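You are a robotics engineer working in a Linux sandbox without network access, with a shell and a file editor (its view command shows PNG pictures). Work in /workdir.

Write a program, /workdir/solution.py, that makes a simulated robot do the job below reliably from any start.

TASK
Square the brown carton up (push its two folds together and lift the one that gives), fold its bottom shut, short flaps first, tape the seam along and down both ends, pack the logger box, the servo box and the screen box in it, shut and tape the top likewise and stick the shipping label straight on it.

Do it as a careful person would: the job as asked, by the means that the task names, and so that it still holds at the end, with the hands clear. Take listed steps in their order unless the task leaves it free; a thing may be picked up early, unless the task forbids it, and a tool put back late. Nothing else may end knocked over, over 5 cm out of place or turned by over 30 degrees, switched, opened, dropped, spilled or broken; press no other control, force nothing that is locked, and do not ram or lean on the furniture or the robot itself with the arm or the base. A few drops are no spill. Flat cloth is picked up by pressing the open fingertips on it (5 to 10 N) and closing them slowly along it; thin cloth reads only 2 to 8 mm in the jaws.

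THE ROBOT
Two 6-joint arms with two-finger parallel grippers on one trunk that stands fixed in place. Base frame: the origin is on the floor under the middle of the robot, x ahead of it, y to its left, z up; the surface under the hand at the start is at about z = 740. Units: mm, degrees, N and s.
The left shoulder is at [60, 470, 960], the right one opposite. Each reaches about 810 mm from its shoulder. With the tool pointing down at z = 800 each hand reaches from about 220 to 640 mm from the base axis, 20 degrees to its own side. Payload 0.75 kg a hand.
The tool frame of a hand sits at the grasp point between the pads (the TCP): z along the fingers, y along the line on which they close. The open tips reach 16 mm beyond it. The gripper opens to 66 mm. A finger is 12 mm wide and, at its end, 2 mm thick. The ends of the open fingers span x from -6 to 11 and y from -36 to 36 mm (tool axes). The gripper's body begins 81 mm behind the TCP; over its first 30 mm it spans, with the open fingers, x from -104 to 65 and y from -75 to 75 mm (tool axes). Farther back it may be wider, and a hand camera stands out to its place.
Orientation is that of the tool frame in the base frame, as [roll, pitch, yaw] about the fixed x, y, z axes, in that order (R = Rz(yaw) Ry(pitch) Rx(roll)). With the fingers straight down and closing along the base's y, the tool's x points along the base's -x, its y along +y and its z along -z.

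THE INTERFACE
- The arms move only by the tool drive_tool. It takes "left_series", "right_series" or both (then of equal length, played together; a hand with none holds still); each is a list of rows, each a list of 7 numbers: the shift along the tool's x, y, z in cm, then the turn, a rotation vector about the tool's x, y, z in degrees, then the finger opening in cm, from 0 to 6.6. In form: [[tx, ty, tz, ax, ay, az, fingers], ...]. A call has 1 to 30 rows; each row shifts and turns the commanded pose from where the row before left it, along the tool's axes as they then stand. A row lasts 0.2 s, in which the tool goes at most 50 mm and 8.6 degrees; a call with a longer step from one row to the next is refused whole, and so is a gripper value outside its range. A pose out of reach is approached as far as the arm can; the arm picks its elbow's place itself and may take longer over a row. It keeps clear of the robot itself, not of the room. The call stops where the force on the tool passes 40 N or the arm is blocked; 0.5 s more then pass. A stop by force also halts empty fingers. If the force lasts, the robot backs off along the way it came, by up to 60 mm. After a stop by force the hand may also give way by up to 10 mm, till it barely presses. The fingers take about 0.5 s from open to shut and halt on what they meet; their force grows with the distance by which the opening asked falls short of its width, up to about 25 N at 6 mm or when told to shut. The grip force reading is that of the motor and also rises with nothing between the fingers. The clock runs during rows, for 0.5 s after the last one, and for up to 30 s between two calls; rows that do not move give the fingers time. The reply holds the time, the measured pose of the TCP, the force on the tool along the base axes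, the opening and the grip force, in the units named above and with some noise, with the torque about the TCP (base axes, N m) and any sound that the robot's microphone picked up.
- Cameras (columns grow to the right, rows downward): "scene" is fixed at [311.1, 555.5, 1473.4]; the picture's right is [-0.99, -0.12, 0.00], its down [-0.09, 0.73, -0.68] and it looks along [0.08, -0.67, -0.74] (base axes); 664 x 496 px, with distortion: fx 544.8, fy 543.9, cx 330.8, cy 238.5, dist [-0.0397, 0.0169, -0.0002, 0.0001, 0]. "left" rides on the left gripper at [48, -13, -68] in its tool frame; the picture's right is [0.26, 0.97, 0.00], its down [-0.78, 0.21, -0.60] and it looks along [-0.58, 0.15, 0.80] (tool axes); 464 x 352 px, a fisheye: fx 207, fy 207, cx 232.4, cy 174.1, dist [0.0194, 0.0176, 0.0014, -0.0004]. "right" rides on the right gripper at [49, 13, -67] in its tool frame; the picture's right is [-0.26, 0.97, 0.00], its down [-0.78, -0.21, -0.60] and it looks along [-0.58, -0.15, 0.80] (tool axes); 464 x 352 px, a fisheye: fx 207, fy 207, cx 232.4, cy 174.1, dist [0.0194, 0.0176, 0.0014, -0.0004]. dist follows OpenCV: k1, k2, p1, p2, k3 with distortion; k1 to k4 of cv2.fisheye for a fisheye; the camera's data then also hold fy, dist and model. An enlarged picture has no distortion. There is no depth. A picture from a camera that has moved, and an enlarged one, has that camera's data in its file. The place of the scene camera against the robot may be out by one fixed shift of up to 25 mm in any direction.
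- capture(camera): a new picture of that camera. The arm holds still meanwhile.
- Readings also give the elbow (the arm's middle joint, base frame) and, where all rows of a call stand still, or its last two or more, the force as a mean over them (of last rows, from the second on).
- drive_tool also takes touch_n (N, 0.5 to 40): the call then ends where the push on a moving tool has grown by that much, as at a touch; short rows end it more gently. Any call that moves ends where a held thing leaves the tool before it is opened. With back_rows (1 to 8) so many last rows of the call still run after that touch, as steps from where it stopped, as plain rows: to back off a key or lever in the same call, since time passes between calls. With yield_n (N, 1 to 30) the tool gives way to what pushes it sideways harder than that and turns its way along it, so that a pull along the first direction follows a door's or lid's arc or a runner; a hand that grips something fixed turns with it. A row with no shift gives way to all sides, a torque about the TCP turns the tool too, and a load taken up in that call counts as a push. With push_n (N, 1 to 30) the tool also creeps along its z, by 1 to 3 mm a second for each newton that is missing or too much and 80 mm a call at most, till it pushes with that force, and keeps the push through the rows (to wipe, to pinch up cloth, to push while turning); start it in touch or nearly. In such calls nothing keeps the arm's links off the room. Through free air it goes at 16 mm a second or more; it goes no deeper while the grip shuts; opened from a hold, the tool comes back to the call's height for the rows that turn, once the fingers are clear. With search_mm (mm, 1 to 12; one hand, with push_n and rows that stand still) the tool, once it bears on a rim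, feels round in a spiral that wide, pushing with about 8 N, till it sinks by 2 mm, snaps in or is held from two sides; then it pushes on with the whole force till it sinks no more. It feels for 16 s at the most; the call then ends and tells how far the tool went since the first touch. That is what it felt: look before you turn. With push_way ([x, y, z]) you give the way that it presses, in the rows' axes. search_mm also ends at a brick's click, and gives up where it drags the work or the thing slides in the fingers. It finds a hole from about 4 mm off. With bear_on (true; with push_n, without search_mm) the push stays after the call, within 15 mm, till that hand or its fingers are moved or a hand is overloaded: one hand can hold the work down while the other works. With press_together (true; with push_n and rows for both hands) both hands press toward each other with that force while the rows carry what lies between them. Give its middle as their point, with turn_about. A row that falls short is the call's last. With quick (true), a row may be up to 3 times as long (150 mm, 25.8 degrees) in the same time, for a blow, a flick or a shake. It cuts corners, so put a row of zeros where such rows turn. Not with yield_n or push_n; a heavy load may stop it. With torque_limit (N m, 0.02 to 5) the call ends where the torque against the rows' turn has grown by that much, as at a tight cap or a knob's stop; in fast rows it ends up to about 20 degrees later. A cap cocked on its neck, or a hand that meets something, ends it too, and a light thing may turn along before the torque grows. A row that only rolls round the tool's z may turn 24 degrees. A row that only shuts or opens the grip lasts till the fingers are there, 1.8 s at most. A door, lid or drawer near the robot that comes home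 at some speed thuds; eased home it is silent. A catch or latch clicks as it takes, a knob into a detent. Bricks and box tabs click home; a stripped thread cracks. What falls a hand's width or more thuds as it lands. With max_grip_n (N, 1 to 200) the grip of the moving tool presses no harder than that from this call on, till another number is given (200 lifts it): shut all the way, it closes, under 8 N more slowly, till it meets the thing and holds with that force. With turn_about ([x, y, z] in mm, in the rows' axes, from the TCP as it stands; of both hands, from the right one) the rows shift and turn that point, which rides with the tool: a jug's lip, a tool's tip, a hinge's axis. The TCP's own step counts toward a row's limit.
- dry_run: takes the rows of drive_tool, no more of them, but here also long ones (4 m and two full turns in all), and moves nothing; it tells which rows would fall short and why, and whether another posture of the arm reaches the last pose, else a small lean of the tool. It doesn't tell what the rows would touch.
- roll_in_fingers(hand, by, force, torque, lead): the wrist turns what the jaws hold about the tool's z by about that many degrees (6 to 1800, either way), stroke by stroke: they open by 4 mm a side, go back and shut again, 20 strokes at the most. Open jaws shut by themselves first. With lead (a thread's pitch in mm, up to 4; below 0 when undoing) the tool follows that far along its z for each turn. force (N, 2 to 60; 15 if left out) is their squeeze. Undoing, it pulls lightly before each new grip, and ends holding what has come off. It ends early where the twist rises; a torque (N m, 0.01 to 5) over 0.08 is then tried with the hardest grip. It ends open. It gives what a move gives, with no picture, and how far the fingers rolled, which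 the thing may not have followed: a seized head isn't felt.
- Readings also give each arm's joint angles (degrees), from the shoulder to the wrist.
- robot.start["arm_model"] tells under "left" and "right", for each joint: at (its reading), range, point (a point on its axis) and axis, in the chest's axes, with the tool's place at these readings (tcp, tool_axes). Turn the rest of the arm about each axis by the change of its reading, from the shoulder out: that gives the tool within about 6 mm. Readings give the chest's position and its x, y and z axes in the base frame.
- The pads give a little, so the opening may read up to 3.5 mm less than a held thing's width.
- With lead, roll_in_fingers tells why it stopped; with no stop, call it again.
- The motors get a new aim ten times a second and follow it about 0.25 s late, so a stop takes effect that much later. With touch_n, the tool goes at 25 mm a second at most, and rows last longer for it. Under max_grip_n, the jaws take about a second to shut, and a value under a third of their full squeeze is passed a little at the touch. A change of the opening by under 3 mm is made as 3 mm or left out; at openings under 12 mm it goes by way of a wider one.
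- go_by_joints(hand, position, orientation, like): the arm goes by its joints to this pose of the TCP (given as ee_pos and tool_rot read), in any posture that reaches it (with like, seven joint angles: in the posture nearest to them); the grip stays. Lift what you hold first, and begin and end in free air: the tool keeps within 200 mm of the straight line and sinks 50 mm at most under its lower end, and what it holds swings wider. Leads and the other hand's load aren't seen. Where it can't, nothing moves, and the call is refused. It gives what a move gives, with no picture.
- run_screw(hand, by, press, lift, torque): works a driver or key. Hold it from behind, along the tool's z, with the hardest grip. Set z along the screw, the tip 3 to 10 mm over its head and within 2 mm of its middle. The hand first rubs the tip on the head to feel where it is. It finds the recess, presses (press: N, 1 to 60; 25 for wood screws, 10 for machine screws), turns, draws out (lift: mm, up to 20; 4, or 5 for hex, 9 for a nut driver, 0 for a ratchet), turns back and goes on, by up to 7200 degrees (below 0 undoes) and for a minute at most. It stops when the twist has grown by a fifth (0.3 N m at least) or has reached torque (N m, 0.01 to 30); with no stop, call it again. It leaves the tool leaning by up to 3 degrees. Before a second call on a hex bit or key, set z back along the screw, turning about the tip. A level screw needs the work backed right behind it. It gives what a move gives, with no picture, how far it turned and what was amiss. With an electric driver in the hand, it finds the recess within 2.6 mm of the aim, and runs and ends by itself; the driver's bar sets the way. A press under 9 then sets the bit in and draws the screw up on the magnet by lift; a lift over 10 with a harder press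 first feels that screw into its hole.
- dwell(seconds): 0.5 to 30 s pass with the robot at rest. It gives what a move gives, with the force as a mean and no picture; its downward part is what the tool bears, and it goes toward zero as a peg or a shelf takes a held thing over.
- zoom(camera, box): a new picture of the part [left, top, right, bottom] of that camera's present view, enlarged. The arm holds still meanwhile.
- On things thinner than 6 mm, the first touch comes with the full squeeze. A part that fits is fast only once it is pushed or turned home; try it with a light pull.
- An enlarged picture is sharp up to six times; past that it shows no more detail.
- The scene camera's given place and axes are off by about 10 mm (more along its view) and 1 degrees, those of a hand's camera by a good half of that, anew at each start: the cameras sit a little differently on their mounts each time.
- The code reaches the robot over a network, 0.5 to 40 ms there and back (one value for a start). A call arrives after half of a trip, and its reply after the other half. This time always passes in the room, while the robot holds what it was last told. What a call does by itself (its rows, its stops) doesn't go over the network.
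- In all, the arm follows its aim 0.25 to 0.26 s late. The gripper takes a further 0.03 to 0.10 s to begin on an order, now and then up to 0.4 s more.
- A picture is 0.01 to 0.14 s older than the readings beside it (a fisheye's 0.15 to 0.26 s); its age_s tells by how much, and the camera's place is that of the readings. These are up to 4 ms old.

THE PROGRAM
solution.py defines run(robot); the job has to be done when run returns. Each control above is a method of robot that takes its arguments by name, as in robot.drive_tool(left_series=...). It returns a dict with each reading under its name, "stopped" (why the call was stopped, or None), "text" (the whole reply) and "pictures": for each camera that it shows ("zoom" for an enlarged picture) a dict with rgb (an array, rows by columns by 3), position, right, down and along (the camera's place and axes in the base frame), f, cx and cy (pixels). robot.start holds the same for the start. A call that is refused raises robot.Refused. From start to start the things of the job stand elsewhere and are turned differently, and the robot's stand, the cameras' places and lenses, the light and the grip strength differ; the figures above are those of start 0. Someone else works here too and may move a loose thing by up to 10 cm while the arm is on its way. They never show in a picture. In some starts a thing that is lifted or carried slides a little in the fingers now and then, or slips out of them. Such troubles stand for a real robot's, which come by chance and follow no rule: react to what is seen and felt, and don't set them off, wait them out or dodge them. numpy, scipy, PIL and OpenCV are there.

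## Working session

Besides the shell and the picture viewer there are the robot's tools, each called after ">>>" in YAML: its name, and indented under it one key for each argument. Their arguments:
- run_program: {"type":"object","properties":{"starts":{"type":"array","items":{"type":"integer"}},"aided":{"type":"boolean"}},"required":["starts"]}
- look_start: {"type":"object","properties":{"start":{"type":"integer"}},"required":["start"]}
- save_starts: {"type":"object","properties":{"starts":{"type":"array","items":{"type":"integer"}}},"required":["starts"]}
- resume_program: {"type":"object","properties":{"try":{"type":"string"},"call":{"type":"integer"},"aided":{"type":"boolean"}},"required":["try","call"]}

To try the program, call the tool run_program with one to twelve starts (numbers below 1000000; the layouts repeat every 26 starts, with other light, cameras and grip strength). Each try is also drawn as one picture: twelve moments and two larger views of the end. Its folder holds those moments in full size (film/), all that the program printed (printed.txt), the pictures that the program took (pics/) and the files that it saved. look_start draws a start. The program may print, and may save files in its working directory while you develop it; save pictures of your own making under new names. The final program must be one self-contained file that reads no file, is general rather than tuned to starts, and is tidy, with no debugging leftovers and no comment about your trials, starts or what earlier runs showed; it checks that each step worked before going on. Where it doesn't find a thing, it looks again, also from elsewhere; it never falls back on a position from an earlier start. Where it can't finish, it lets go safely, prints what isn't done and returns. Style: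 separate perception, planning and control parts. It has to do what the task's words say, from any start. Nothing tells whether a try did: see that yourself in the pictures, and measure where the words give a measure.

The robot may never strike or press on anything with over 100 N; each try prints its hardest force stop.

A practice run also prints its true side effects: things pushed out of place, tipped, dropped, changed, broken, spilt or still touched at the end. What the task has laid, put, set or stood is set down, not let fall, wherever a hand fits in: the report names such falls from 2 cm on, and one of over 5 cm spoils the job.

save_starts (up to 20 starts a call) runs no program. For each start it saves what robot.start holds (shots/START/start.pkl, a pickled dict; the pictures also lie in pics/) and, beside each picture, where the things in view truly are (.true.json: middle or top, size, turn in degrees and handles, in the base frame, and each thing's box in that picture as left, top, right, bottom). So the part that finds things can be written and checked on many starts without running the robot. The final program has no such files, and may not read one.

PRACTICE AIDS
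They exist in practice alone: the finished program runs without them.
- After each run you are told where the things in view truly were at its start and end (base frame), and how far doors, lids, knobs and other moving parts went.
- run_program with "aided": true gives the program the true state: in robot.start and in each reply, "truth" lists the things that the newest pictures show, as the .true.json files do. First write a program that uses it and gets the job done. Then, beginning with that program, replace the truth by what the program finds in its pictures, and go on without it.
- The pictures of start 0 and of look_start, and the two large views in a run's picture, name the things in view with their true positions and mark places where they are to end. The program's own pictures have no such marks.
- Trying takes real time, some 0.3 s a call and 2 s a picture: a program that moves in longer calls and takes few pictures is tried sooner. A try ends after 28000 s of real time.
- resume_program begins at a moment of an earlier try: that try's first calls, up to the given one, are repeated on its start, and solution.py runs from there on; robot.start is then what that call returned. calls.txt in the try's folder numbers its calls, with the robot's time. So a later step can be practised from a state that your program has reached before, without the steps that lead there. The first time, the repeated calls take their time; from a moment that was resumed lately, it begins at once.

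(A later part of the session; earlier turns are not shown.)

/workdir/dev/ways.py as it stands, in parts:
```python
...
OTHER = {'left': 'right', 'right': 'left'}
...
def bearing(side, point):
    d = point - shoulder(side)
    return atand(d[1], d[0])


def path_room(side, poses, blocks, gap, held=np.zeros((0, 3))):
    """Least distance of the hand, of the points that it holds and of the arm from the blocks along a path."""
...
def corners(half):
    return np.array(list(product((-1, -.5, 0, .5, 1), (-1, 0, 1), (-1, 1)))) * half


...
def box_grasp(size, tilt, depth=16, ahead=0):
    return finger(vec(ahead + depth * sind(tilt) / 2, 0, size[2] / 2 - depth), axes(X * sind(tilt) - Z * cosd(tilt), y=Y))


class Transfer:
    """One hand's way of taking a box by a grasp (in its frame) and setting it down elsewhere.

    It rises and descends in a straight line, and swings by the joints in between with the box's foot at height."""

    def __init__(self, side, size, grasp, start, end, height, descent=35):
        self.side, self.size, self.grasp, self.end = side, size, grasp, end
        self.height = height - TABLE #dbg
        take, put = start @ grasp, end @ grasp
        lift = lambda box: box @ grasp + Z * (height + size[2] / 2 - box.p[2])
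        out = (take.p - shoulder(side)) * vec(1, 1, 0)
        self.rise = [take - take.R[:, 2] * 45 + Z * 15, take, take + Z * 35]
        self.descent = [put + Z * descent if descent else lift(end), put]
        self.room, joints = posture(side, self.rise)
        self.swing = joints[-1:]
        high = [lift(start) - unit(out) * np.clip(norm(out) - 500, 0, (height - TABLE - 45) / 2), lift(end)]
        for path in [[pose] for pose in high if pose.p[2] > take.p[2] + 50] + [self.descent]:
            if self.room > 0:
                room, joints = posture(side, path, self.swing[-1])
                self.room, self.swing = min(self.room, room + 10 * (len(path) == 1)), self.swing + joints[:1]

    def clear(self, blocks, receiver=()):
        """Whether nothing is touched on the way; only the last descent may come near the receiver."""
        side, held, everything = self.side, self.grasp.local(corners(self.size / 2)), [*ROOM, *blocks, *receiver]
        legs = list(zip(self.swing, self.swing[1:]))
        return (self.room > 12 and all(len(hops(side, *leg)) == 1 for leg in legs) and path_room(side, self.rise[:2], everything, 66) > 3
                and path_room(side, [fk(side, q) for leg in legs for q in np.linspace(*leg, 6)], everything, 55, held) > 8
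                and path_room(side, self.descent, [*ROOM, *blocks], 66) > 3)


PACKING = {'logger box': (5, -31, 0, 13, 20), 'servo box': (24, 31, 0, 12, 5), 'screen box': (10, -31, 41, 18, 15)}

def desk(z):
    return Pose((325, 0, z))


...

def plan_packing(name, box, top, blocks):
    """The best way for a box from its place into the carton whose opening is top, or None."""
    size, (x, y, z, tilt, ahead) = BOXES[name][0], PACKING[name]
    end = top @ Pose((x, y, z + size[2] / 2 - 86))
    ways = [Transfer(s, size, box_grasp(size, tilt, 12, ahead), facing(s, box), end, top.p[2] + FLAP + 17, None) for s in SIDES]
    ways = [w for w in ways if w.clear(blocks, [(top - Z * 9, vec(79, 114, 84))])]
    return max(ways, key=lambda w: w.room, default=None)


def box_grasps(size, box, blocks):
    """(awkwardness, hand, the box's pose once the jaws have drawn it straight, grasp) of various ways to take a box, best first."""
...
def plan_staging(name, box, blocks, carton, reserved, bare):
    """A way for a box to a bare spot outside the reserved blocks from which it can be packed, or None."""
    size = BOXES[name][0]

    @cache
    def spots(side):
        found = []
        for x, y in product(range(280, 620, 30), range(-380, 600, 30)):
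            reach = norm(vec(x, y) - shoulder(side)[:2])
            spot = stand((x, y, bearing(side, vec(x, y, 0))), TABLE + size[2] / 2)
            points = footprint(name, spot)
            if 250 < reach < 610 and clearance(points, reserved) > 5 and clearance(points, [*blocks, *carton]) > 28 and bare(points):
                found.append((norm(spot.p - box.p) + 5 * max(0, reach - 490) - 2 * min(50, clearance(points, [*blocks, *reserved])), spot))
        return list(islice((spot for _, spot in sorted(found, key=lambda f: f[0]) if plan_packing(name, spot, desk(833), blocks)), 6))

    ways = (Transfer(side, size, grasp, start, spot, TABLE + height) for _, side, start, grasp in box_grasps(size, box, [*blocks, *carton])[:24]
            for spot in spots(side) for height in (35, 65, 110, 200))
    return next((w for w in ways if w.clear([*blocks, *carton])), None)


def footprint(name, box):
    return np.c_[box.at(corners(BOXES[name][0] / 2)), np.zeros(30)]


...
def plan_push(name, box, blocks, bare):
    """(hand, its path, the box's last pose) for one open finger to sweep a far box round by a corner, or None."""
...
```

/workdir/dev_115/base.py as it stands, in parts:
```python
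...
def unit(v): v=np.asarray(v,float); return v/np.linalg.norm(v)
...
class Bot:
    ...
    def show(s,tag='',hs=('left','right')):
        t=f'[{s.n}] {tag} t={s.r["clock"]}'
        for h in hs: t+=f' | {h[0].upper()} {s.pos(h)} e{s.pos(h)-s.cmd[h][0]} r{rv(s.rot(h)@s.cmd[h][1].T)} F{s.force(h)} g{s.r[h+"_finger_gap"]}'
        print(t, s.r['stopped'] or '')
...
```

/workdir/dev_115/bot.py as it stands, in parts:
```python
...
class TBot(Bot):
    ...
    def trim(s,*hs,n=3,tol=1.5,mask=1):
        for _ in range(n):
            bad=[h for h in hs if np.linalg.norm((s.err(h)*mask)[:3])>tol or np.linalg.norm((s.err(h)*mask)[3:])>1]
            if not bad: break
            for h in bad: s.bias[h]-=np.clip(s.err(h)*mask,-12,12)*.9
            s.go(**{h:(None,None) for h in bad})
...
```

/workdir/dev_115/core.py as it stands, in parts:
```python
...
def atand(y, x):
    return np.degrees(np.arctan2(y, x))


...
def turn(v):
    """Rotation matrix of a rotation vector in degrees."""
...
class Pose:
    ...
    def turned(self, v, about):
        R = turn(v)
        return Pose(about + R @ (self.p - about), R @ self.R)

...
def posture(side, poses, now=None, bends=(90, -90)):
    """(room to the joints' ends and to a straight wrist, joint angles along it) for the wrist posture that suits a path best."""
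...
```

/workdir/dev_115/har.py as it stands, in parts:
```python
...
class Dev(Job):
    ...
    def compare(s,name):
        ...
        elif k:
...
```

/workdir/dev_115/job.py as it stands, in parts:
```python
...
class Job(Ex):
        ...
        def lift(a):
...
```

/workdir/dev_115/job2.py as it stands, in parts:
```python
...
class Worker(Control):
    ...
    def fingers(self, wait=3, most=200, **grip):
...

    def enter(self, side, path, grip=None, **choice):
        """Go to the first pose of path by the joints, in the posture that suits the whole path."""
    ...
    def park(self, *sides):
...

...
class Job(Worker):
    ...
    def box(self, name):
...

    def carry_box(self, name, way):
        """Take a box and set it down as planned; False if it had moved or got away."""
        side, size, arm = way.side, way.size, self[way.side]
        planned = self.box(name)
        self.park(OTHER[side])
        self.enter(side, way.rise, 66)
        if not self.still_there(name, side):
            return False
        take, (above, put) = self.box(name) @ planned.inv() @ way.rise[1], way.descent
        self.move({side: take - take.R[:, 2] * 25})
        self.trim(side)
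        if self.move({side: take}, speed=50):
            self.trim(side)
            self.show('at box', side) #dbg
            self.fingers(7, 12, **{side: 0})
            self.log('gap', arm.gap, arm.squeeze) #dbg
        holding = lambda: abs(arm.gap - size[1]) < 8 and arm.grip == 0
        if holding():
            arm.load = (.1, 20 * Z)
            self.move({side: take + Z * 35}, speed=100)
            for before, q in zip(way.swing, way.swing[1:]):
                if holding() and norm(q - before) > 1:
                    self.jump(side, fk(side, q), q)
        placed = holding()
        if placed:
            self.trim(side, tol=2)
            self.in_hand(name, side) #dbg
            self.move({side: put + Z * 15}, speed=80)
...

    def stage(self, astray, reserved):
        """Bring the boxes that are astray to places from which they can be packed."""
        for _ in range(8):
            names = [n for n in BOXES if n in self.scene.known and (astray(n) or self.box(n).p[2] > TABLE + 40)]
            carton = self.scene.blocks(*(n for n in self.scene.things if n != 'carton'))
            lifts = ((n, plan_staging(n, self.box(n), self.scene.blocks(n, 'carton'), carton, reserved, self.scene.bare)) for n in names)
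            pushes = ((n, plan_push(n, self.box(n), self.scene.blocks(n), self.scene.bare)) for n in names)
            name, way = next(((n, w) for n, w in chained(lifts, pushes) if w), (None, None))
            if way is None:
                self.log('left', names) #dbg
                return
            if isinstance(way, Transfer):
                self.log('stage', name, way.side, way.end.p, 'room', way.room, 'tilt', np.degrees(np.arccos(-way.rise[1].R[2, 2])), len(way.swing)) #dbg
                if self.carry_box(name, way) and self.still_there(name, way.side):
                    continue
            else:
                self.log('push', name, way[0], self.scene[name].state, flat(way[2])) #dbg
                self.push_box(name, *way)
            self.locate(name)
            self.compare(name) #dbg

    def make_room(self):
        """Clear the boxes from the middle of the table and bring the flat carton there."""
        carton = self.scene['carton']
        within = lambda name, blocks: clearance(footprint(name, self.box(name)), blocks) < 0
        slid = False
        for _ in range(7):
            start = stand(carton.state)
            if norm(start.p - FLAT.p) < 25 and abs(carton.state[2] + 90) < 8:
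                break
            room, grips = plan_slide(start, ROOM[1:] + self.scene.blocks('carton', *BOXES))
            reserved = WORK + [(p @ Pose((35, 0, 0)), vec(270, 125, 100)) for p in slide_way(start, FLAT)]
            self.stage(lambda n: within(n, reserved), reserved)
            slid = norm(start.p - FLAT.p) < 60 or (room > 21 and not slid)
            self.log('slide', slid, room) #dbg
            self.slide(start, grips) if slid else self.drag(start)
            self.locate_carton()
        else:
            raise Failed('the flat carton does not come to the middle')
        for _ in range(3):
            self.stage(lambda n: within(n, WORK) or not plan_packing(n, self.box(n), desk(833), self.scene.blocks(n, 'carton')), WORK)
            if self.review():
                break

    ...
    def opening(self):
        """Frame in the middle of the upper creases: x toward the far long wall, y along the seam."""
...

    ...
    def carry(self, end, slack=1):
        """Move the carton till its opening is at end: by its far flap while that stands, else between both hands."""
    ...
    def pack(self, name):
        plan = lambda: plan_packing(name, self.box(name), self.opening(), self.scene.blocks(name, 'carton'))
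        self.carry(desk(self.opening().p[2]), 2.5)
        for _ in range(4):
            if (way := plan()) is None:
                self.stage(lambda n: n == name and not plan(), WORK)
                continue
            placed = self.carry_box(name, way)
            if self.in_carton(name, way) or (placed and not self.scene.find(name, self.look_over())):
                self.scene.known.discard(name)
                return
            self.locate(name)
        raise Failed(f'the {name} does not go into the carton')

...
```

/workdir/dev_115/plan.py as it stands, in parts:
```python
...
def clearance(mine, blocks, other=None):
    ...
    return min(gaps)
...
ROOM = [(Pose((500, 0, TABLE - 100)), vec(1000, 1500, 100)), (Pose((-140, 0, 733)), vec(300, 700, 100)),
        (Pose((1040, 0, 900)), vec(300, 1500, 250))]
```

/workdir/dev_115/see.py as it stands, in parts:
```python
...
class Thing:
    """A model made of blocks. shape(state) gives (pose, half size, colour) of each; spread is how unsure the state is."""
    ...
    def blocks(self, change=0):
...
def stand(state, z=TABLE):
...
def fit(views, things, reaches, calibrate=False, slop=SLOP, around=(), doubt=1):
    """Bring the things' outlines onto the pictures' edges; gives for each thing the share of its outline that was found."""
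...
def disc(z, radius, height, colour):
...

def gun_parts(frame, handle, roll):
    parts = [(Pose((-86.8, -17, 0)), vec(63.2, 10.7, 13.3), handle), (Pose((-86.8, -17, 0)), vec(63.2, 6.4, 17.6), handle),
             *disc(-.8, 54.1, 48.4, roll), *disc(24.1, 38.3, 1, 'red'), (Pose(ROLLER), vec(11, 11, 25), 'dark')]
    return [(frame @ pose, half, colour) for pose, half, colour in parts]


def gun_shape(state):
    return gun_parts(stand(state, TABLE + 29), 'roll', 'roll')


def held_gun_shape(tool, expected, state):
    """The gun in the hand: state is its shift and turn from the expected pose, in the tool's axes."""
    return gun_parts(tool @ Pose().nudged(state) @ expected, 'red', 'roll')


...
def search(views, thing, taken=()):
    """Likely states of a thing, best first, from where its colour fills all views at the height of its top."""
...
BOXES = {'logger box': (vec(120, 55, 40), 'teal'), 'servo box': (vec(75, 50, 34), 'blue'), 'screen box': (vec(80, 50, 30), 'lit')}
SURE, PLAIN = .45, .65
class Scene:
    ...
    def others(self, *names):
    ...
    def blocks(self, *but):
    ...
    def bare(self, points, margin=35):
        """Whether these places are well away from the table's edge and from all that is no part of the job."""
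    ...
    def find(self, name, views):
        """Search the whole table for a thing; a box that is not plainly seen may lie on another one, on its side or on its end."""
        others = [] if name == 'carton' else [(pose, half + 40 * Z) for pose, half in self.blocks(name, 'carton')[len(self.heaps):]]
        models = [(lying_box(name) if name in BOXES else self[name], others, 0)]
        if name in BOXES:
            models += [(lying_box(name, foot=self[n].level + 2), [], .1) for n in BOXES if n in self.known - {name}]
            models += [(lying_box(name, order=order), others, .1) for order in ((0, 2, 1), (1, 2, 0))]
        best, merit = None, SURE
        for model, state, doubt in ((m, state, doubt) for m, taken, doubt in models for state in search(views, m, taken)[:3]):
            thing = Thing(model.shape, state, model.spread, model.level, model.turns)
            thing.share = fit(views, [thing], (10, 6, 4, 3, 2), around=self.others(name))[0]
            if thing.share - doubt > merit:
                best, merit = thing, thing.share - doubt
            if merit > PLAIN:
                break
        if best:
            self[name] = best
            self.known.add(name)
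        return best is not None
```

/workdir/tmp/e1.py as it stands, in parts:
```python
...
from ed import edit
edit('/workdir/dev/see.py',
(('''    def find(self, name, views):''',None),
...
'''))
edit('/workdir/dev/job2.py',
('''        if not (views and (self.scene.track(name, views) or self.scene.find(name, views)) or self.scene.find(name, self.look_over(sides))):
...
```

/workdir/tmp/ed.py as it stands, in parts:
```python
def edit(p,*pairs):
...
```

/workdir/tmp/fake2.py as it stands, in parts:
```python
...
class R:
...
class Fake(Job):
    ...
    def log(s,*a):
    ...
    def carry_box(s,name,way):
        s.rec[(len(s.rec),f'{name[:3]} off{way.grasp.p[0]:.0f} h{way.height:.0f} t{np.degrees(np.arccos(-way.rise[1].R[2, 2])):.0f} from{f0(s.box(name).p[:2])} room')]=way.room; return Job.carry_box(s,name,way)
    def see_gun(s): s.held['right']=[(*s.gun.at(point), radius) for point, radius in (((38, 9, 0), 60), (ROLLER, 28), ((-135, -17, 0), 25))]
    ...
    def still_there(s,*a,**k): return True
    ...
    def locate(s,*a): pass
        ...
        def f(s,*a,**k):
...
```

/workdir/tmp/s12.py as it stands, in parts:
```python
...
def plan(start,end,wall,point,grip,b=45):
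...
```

```bash
cd /workdir; python - <<'E'
import sys; sys.path.insert(0,'tmp')
from ed import edit
edit('dev/see.py',
("""def gun_parts(frame, handle, roll):
    parts = [(Pose((-86.8, -17, 0)), vec(63.2, 10.7, 13.3), handle), (Pose((-86.8, -17, 0)), vec(63.2, 6.4, 17.6), handle),
             *disc(-.8, 54.1, 48.4, roll),""","""def gun_parts(frame):
    parts = [(Pose((-86.8, -17, 0)), vec(63.2, 10.7, 13.3), 'red'), (Pose((-86.8, -17, 0)), vec(63.2, 6.4, 17.6), 'red'),
             *disc(-.8, 54.1, 48.4, 'roll'),"""),
("gun_parts(stand(state, TABLE + 29), 'roll', 'roll')","gun_parts(stand(state, TABLE + 29))"),
("@ expected, 'red', 'roll')","@ expected)"),
(("        for model, state, doubt in ((m, state, doubt)","        if best:"),
"""        for model, taken, doubt in models:
            for state in search(views, model, taken)[:3] if merit < PLAIN else ():
                thing = Thing(model.shape, state, model.spread, model.level, model.turns)
                thing.share = fit(views, [thing], (10, 6, 4, 3, 2), around=self.others(name))[0]
                if thing.share - doubt > merit:
                    best, merit = thing, thing.share - doubt
"""))
edit('dev/ways.py',
("It rises and descends in a straight line, and swings","It rises (and shifts aside) and descends in a straight line, and swings"),
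("start, end, height, descent=35):","start, end, height, aside, descent=35):"),
("take, take + Z * 35]\n        self.descent","take, take + Z * 35 + aside]\n        self.descent"),
("high = [lift(start) - unit(out)","high = [lift(start) + aside - unit(out)"),
("path_room(side, self.rise[:2], everything, 66)","path_room(side, self.rise, everything, 66)"),
("""def plan_packing(name, box, top, blocks):""",
'''def leeway(name, box, blocks):
    """The shift with which a box comes away, as it rises, from what stands close beside it."""
    shifts = [0 * X] + [turn(Z * angle)[:, 0] * 20 for angle in (180, 135, 225, 90, 270, 45, 315, 0)]
    return max(shifts, key=lambda shift: min(14, clearance(footprint(name, box + shift + Z * 35), blocks)))


def plan_packing(name, box, top, blocks):'''),
("""    end = top @ Pose((x, y, z + size[2] / 2 - 86))
""","""    end, aside = top @ Pose((x, y, z + size[2] / 2 - 86)), leeway(name, box, blocks)
"""),
("FLAP + 17, None)","FLAP + 17, aside, None)"),
(("    ways = (Transfer(side, size, grasp, start, spot, TABLE + height)","def footprint"),
'''    grasps = [g for g in box_grasps(size, box, around) if abs(g[3].p[0]) < BALANCED][:24]
    ways = (Transfer(side, size, grasp, start, spot, TABLE + height, aside) for _, side, start, grasp in grasps
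            for spot in spots(side) for height in (35, 65, 110, 200))
    return next((w for w in ways if w.clear(around)), None)


def plan_drawing(name, box, blocks, bare):
    """A short, low way that brings a box nearer, for one that can be taken by its end alone; or None."""
    size, aside = BOXES[name][0], leeway(name, box, blocks)
    for _, side, start, grasp in box_grasps(size, box, blocks)[:12]:
        places = (box.p - turn(Z * (bearing(side, box.p) + off))[:, 0] * far for far in (140, 110, 80, 55) for off in (0, 20, -20, 40, -40))
        for end in (stand((*p[:2], bearing(side, p)), TABLE + size[2] / 2) for p in places):
            if abs(grasp.p[0]) >= BALANCED and clearance(points := footprint(name, end), blocks) > 16 and bare(points, 20):
                if (way := Transfer(side, size, grasp, start, end, TABLE + 35, aside)).clear(blocks):
                    return way


def plan_tipping(size, box, blocks):
    """(hand, its path) to take a box that stands on its side or end, and lean it over its edge till it tips; or None."""
    found, angle = [], atand(size[1], size[2]) + 15
    for side, way, tilt, half_turn in product(SIDES, (1, -1), (0, 15, 30, 45), (0, 180)):
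        start = box @ Pose(R=turn(Z * half_turn))
        take, edge = start @ box_grasp(size, tilt, 14), start.at(0, way * size[1] / 2, -size[2] / 2)
        leaning = [take.turned(-way * a * start.R[:, 0], edge) + Z * 2 for a in (angle / 2, angle)]
        path = [take - take.R[:, 2] * 45, take, *leaning, leaning[1] - leaning[1].R[:, 2] * 45]
        lying = np.c_[start.turned(-way * 90 * start.R[:, 0], edge).at(corners(size / 2)), np.zeros(30)]
        found.append((min(posture(side, path)[0] - 8, path_room(side, path, [*ROOM, *blocks], 60), clearance(lying, blocks), 20) - tilt / 30, side, path))
    merit, *best = max(found, key=lambda f: f[0])
    return best if merit > 0 else None


'''),
("""    size = BOXES[name][0]

    @cache""","""    size, around = BOXES[name][0], [*blocks, *carton]
    aside = leeway(name, box, around)

    @cache"""),
("clearance(points, [*blocks, *carton]) > 28","clearance(points, around) > 28"),
("""PACKING = {""","""BALANCED = 30
GRIP = {'logger box': 20, 'servo box': 14, 'screen box': 12}
PACKING = {"""))
edit('dev/job2.py',
("""    def carry_box(self, name, way):""","""    def size(self, name):
        return self.scene[name].blocks()[2][-1] * 2

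    def fallen(self, name):
        return self.size(name)[2] > BOXES[name][0][2]

    def carry_box(self, name, way):"""),
("self.fingers(7, 12, **{side: 0})","self.fingers(7, GRIP[name], **{side: 0})"),
("self.move({side: take + Z * 35}, speed=100)","self.move({side: take + (way.rise[2].p - way.rise[1].p)}, speed=100)"),
(("    def stage(self, astray, reserved):","    def make_room"),
'''    def tip_box(self, name, side, path):
        """Lay a box that stands on its side or end flat again."""
        planned = self.box(name)
        self.park(OTHER[side])
        self.enter(side, path, 60)
        if self.still_there(name, side):
            _, take, *leaning, away = (self.box(name) @ planned.inv() @ p for p in path)
            self.move({side: take - take.R[:, 2] * 25})
            self.trim(side)
            self.move({side: take}, speed=50)
            self.fingers(7, 10, **{side: 0})
            self.move({side: leaning}, speed=40)
            self.show('leaning', side) #dbg
            self.fingers(**{side: 60})
            self.move({side: [away, away + Z * 50]}, speed=40)

    def shift_box(self, names, reserved):
        """Make the best move that there is for one of these boxes; False if there is none."""
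        scene, flat_ones = self.scene, [n for n in names if not self.fallen(n)]
        carton = scene.blocks(*(n for n in scene.things if n != 'carton'))
        moves = chained(((n, self.tip_box, plan_tipping(self.size(n), self.box(n), scene.blocks(n))) for n in names if self.fallen(n)),
                        ((n, None, plan_staging(n, self.box(n), scene.blocks(n, 'carton'), carton, reserved, scene.bare)) for n in flat_ones),
                        ((n, None, plan_drawing(n, self.box(n), scene.blocks(n), scene.bare)) for n in flat_ones),
                        ((n, self.push_box, plan_push(n, self.box(n), scene.blocks(n), scene.bare)) for n in flat_ones))
        for name, action, way in (move for move in moves if move[2]):
            if action: self.log('push', name, way[0], action.__name__, self.scene[name].state) #dbg
            else: self.log('stage', name, way.side, way.end.p, 'off', way.grasp.p[0], 'h', way.height, 'room', way.room, 'tilt', np.degrees(np.arccos(-way.rise[1].R[2, 2])), len(way.swing)) #dbg
            if action:
                action(name, *way)
            if action or not (self.carry_box(name, way) and self.still_there(name, way.side)):
                self.locate(name)
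                self.compare(name) #dbg
            return True
        self.log('left', names) #dbg
        return False

    def stage(self, astray, reserved):
        """Bring the boxes that are astray, or do not lie flat on the table, to places from which they can be packed."""
        for _ in range(10):
            if not self.shift_box([n for n in BOXES if n in self.scene.known and (astray(n) or self.box(n).p[2] > TABLE + 22)], reserved):
                return

'''),
("plan = lambda: plan_packing(name, self.box(name), self.opening(), self.scene.blocks(name, 'carton'))\n        self.carry(desk(self.opening().p[2]), 2.5)\n        for _ in range(4):\n            if (way := plan()) is None:",
 "plan = lambda: not self.fallen(name) and plan_packing(name, self.box(name), self.opening(), self.scene.blocks(name, 'carton'))\n        self.carry(desk(self.opening().p[2]), 2.5)\n        for _ in range(4):\n            if not (way := plan()):"))
edit('tmp/fake2.py',("return Job.carry_box(s,name,way)","s.skip={name}; return Job.carry_box(s,name,way)"))
E
cat > tmp/F <<'E'
cd /workdir; python tmp/fake2.py 0 1 2 3 4 5 6 7 8 9 10 11 12 > tmp/f_a.txt 2>&1 & python tmp/fake2.py 13 14 15 16 17 18 19 20 21 22 23 24 25 > tmp/f_b.txt 2>&1; wait
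cat tmp/f_a.txt tmp/f_b.txt | python -c "
import sys,re
for l in sys.stdin:
    print(l.split()[0], ' | '.join(m for m in re.findall(r'(?:log|ser|scr) off[^=]*=\d+|push \w+ \w+|left \[.*?\]',l) if 'h185' not in m).replace('from','').replace(' room',''), l[l.index('FAILED'):].strip() if 'FAILED' in l else '')
"
E
time sh tmp/F
```

```text
0 log off0 h110 t8 [542 143]=48 | scr off-4 h35 t30 [520 -31]=32 
1 log off0 h35 t0 [364 184]=45 | scr off-5 h110 t40 [569 -72]=17 
2 ser off0 h35 t0 [381 85]=47 | scr off-5 h65 t40 [584 -85]=17 
3 log off-15 h110 t40 [556 28]=17 | ser off0 h110 t14 [569 125]=38 
4 log off0 h35 t0 [365 207]=45 | ser off-3 h35 t21 [574 119]=38 | scr off-5 h110 t41 [638 -90]=17 
5 log off0 h35 t0 [413 154]=48 | ser off-4 h110 t30 [567 37]=12 
6 log off0 h110 t0 [458 80]=48 
7 log off0 h35 t0 [454 226]=56 | scr off-25 h110 t40 [565 6]=14 | push servo left | ser off-23 h110 t40 [673 125]=17 
8 log off0 h35 t0 [317 213]=45 | ser off0 h35 t0 [456 180]=59 | push screen left | scr off-27 h65 t50 [592 27]=27 
9 log off-15 h110 t40 [611 29]=17 | push screen right | scr off-7 h35 t50 [678 -114]=15 
10 scr off-15 h65 t40 [599 -87]=18 | log off-44 h35 t31 [610 100]=18 | log off0 h110 t0 [545 189]=46 
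11 log off0 h35 t0 [448 79]=50 | ser off0 h65 t0 [322 131]=40 | push screen right | push screen right | scr off-25 h35 t40 [626 -62]=16 
12 log off0 h35 t0 [338 125]=41 | ser off-5 h110 t40 [603 108]=14 | scr off-27 h35 t50 [590 -15]=17 
13 log off0 h35 t0 [416 98]=56 | ser off-5 h110 t40 [609 55]=14 | push screen right | scr off-25 h110 t40 [655 -116]=17 
14 ser off0 h35 t0 [397 181]=47 | log off-45 h35 t40 [601 -39]=16 | log off-14 h110 t30 [588 70]=13 
15 log off0 h35 t0 [383 202]=48 | scr off-23 h35 t24 [606 -82]=20 | push servo left | ser off-23 h110 t40 [599 26]=17 
16 log off0 h65 t0 [290 148]=45 | ser off0 h110 t0 [522 178]=52 | scr off0 h35 t0 [393 137]=58 
17 log off0 h35 t0 [356 210]=45 | scr off-10 h35 t14 [608 -150]=20 
18 log off0 h65 t0 [324 138]=45 | ser off0 h35 t0 [438 222]=59 | scr off-24 h110 t30 [613 -155]=13 
19 log off0 h35 t0 [391 125]=56 | scr off-3 h65 t20 [508 47]=39 
20 ser off0 h35 t0 [449 152]=59 | log off-17 h110 t50 [581 -31]=21 | scr off-4 h65 t30 [583 135]=12 
21 log off-5 h110 t40 [526 27]=16 | ser off0 h110 t0 [462 -126]=46 | scr off0 h35 t0 [450 213]=50 
22 log off0 h35 t0 [370 219]=45 | ser off0 h65 t0 [304 68]=44 | scr off0 h110 t0 [539 197]=49 
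23 log off0 h35 t0 [322 121]=45 | scr off0 h110 t0 [492 116]=44 | ser off-5 h110 t41 [583 -35]=16 
24 log off0 h35 t0 [387 172]=48 | ser off-20 h110 t20 [543 47]=21 | scr off-24 h110 t31 [612 -81]=13 
25 log off0 h35 t0 [417 166]=56 | ser off-3 h35 t21 [611 165]=36 | scr off-24 h65 t30 [639 -165]=13 
real	4m40.913s
user	7m33.285s
sys	0m0.435s
```

```bash
cd /workdir; cat stub.py; cp stub.py solution.py
```

```text
import sys; sys.path.insert(0,'/workdir/dev')
from har import *
def run(robot): Dev(robot).go()
```

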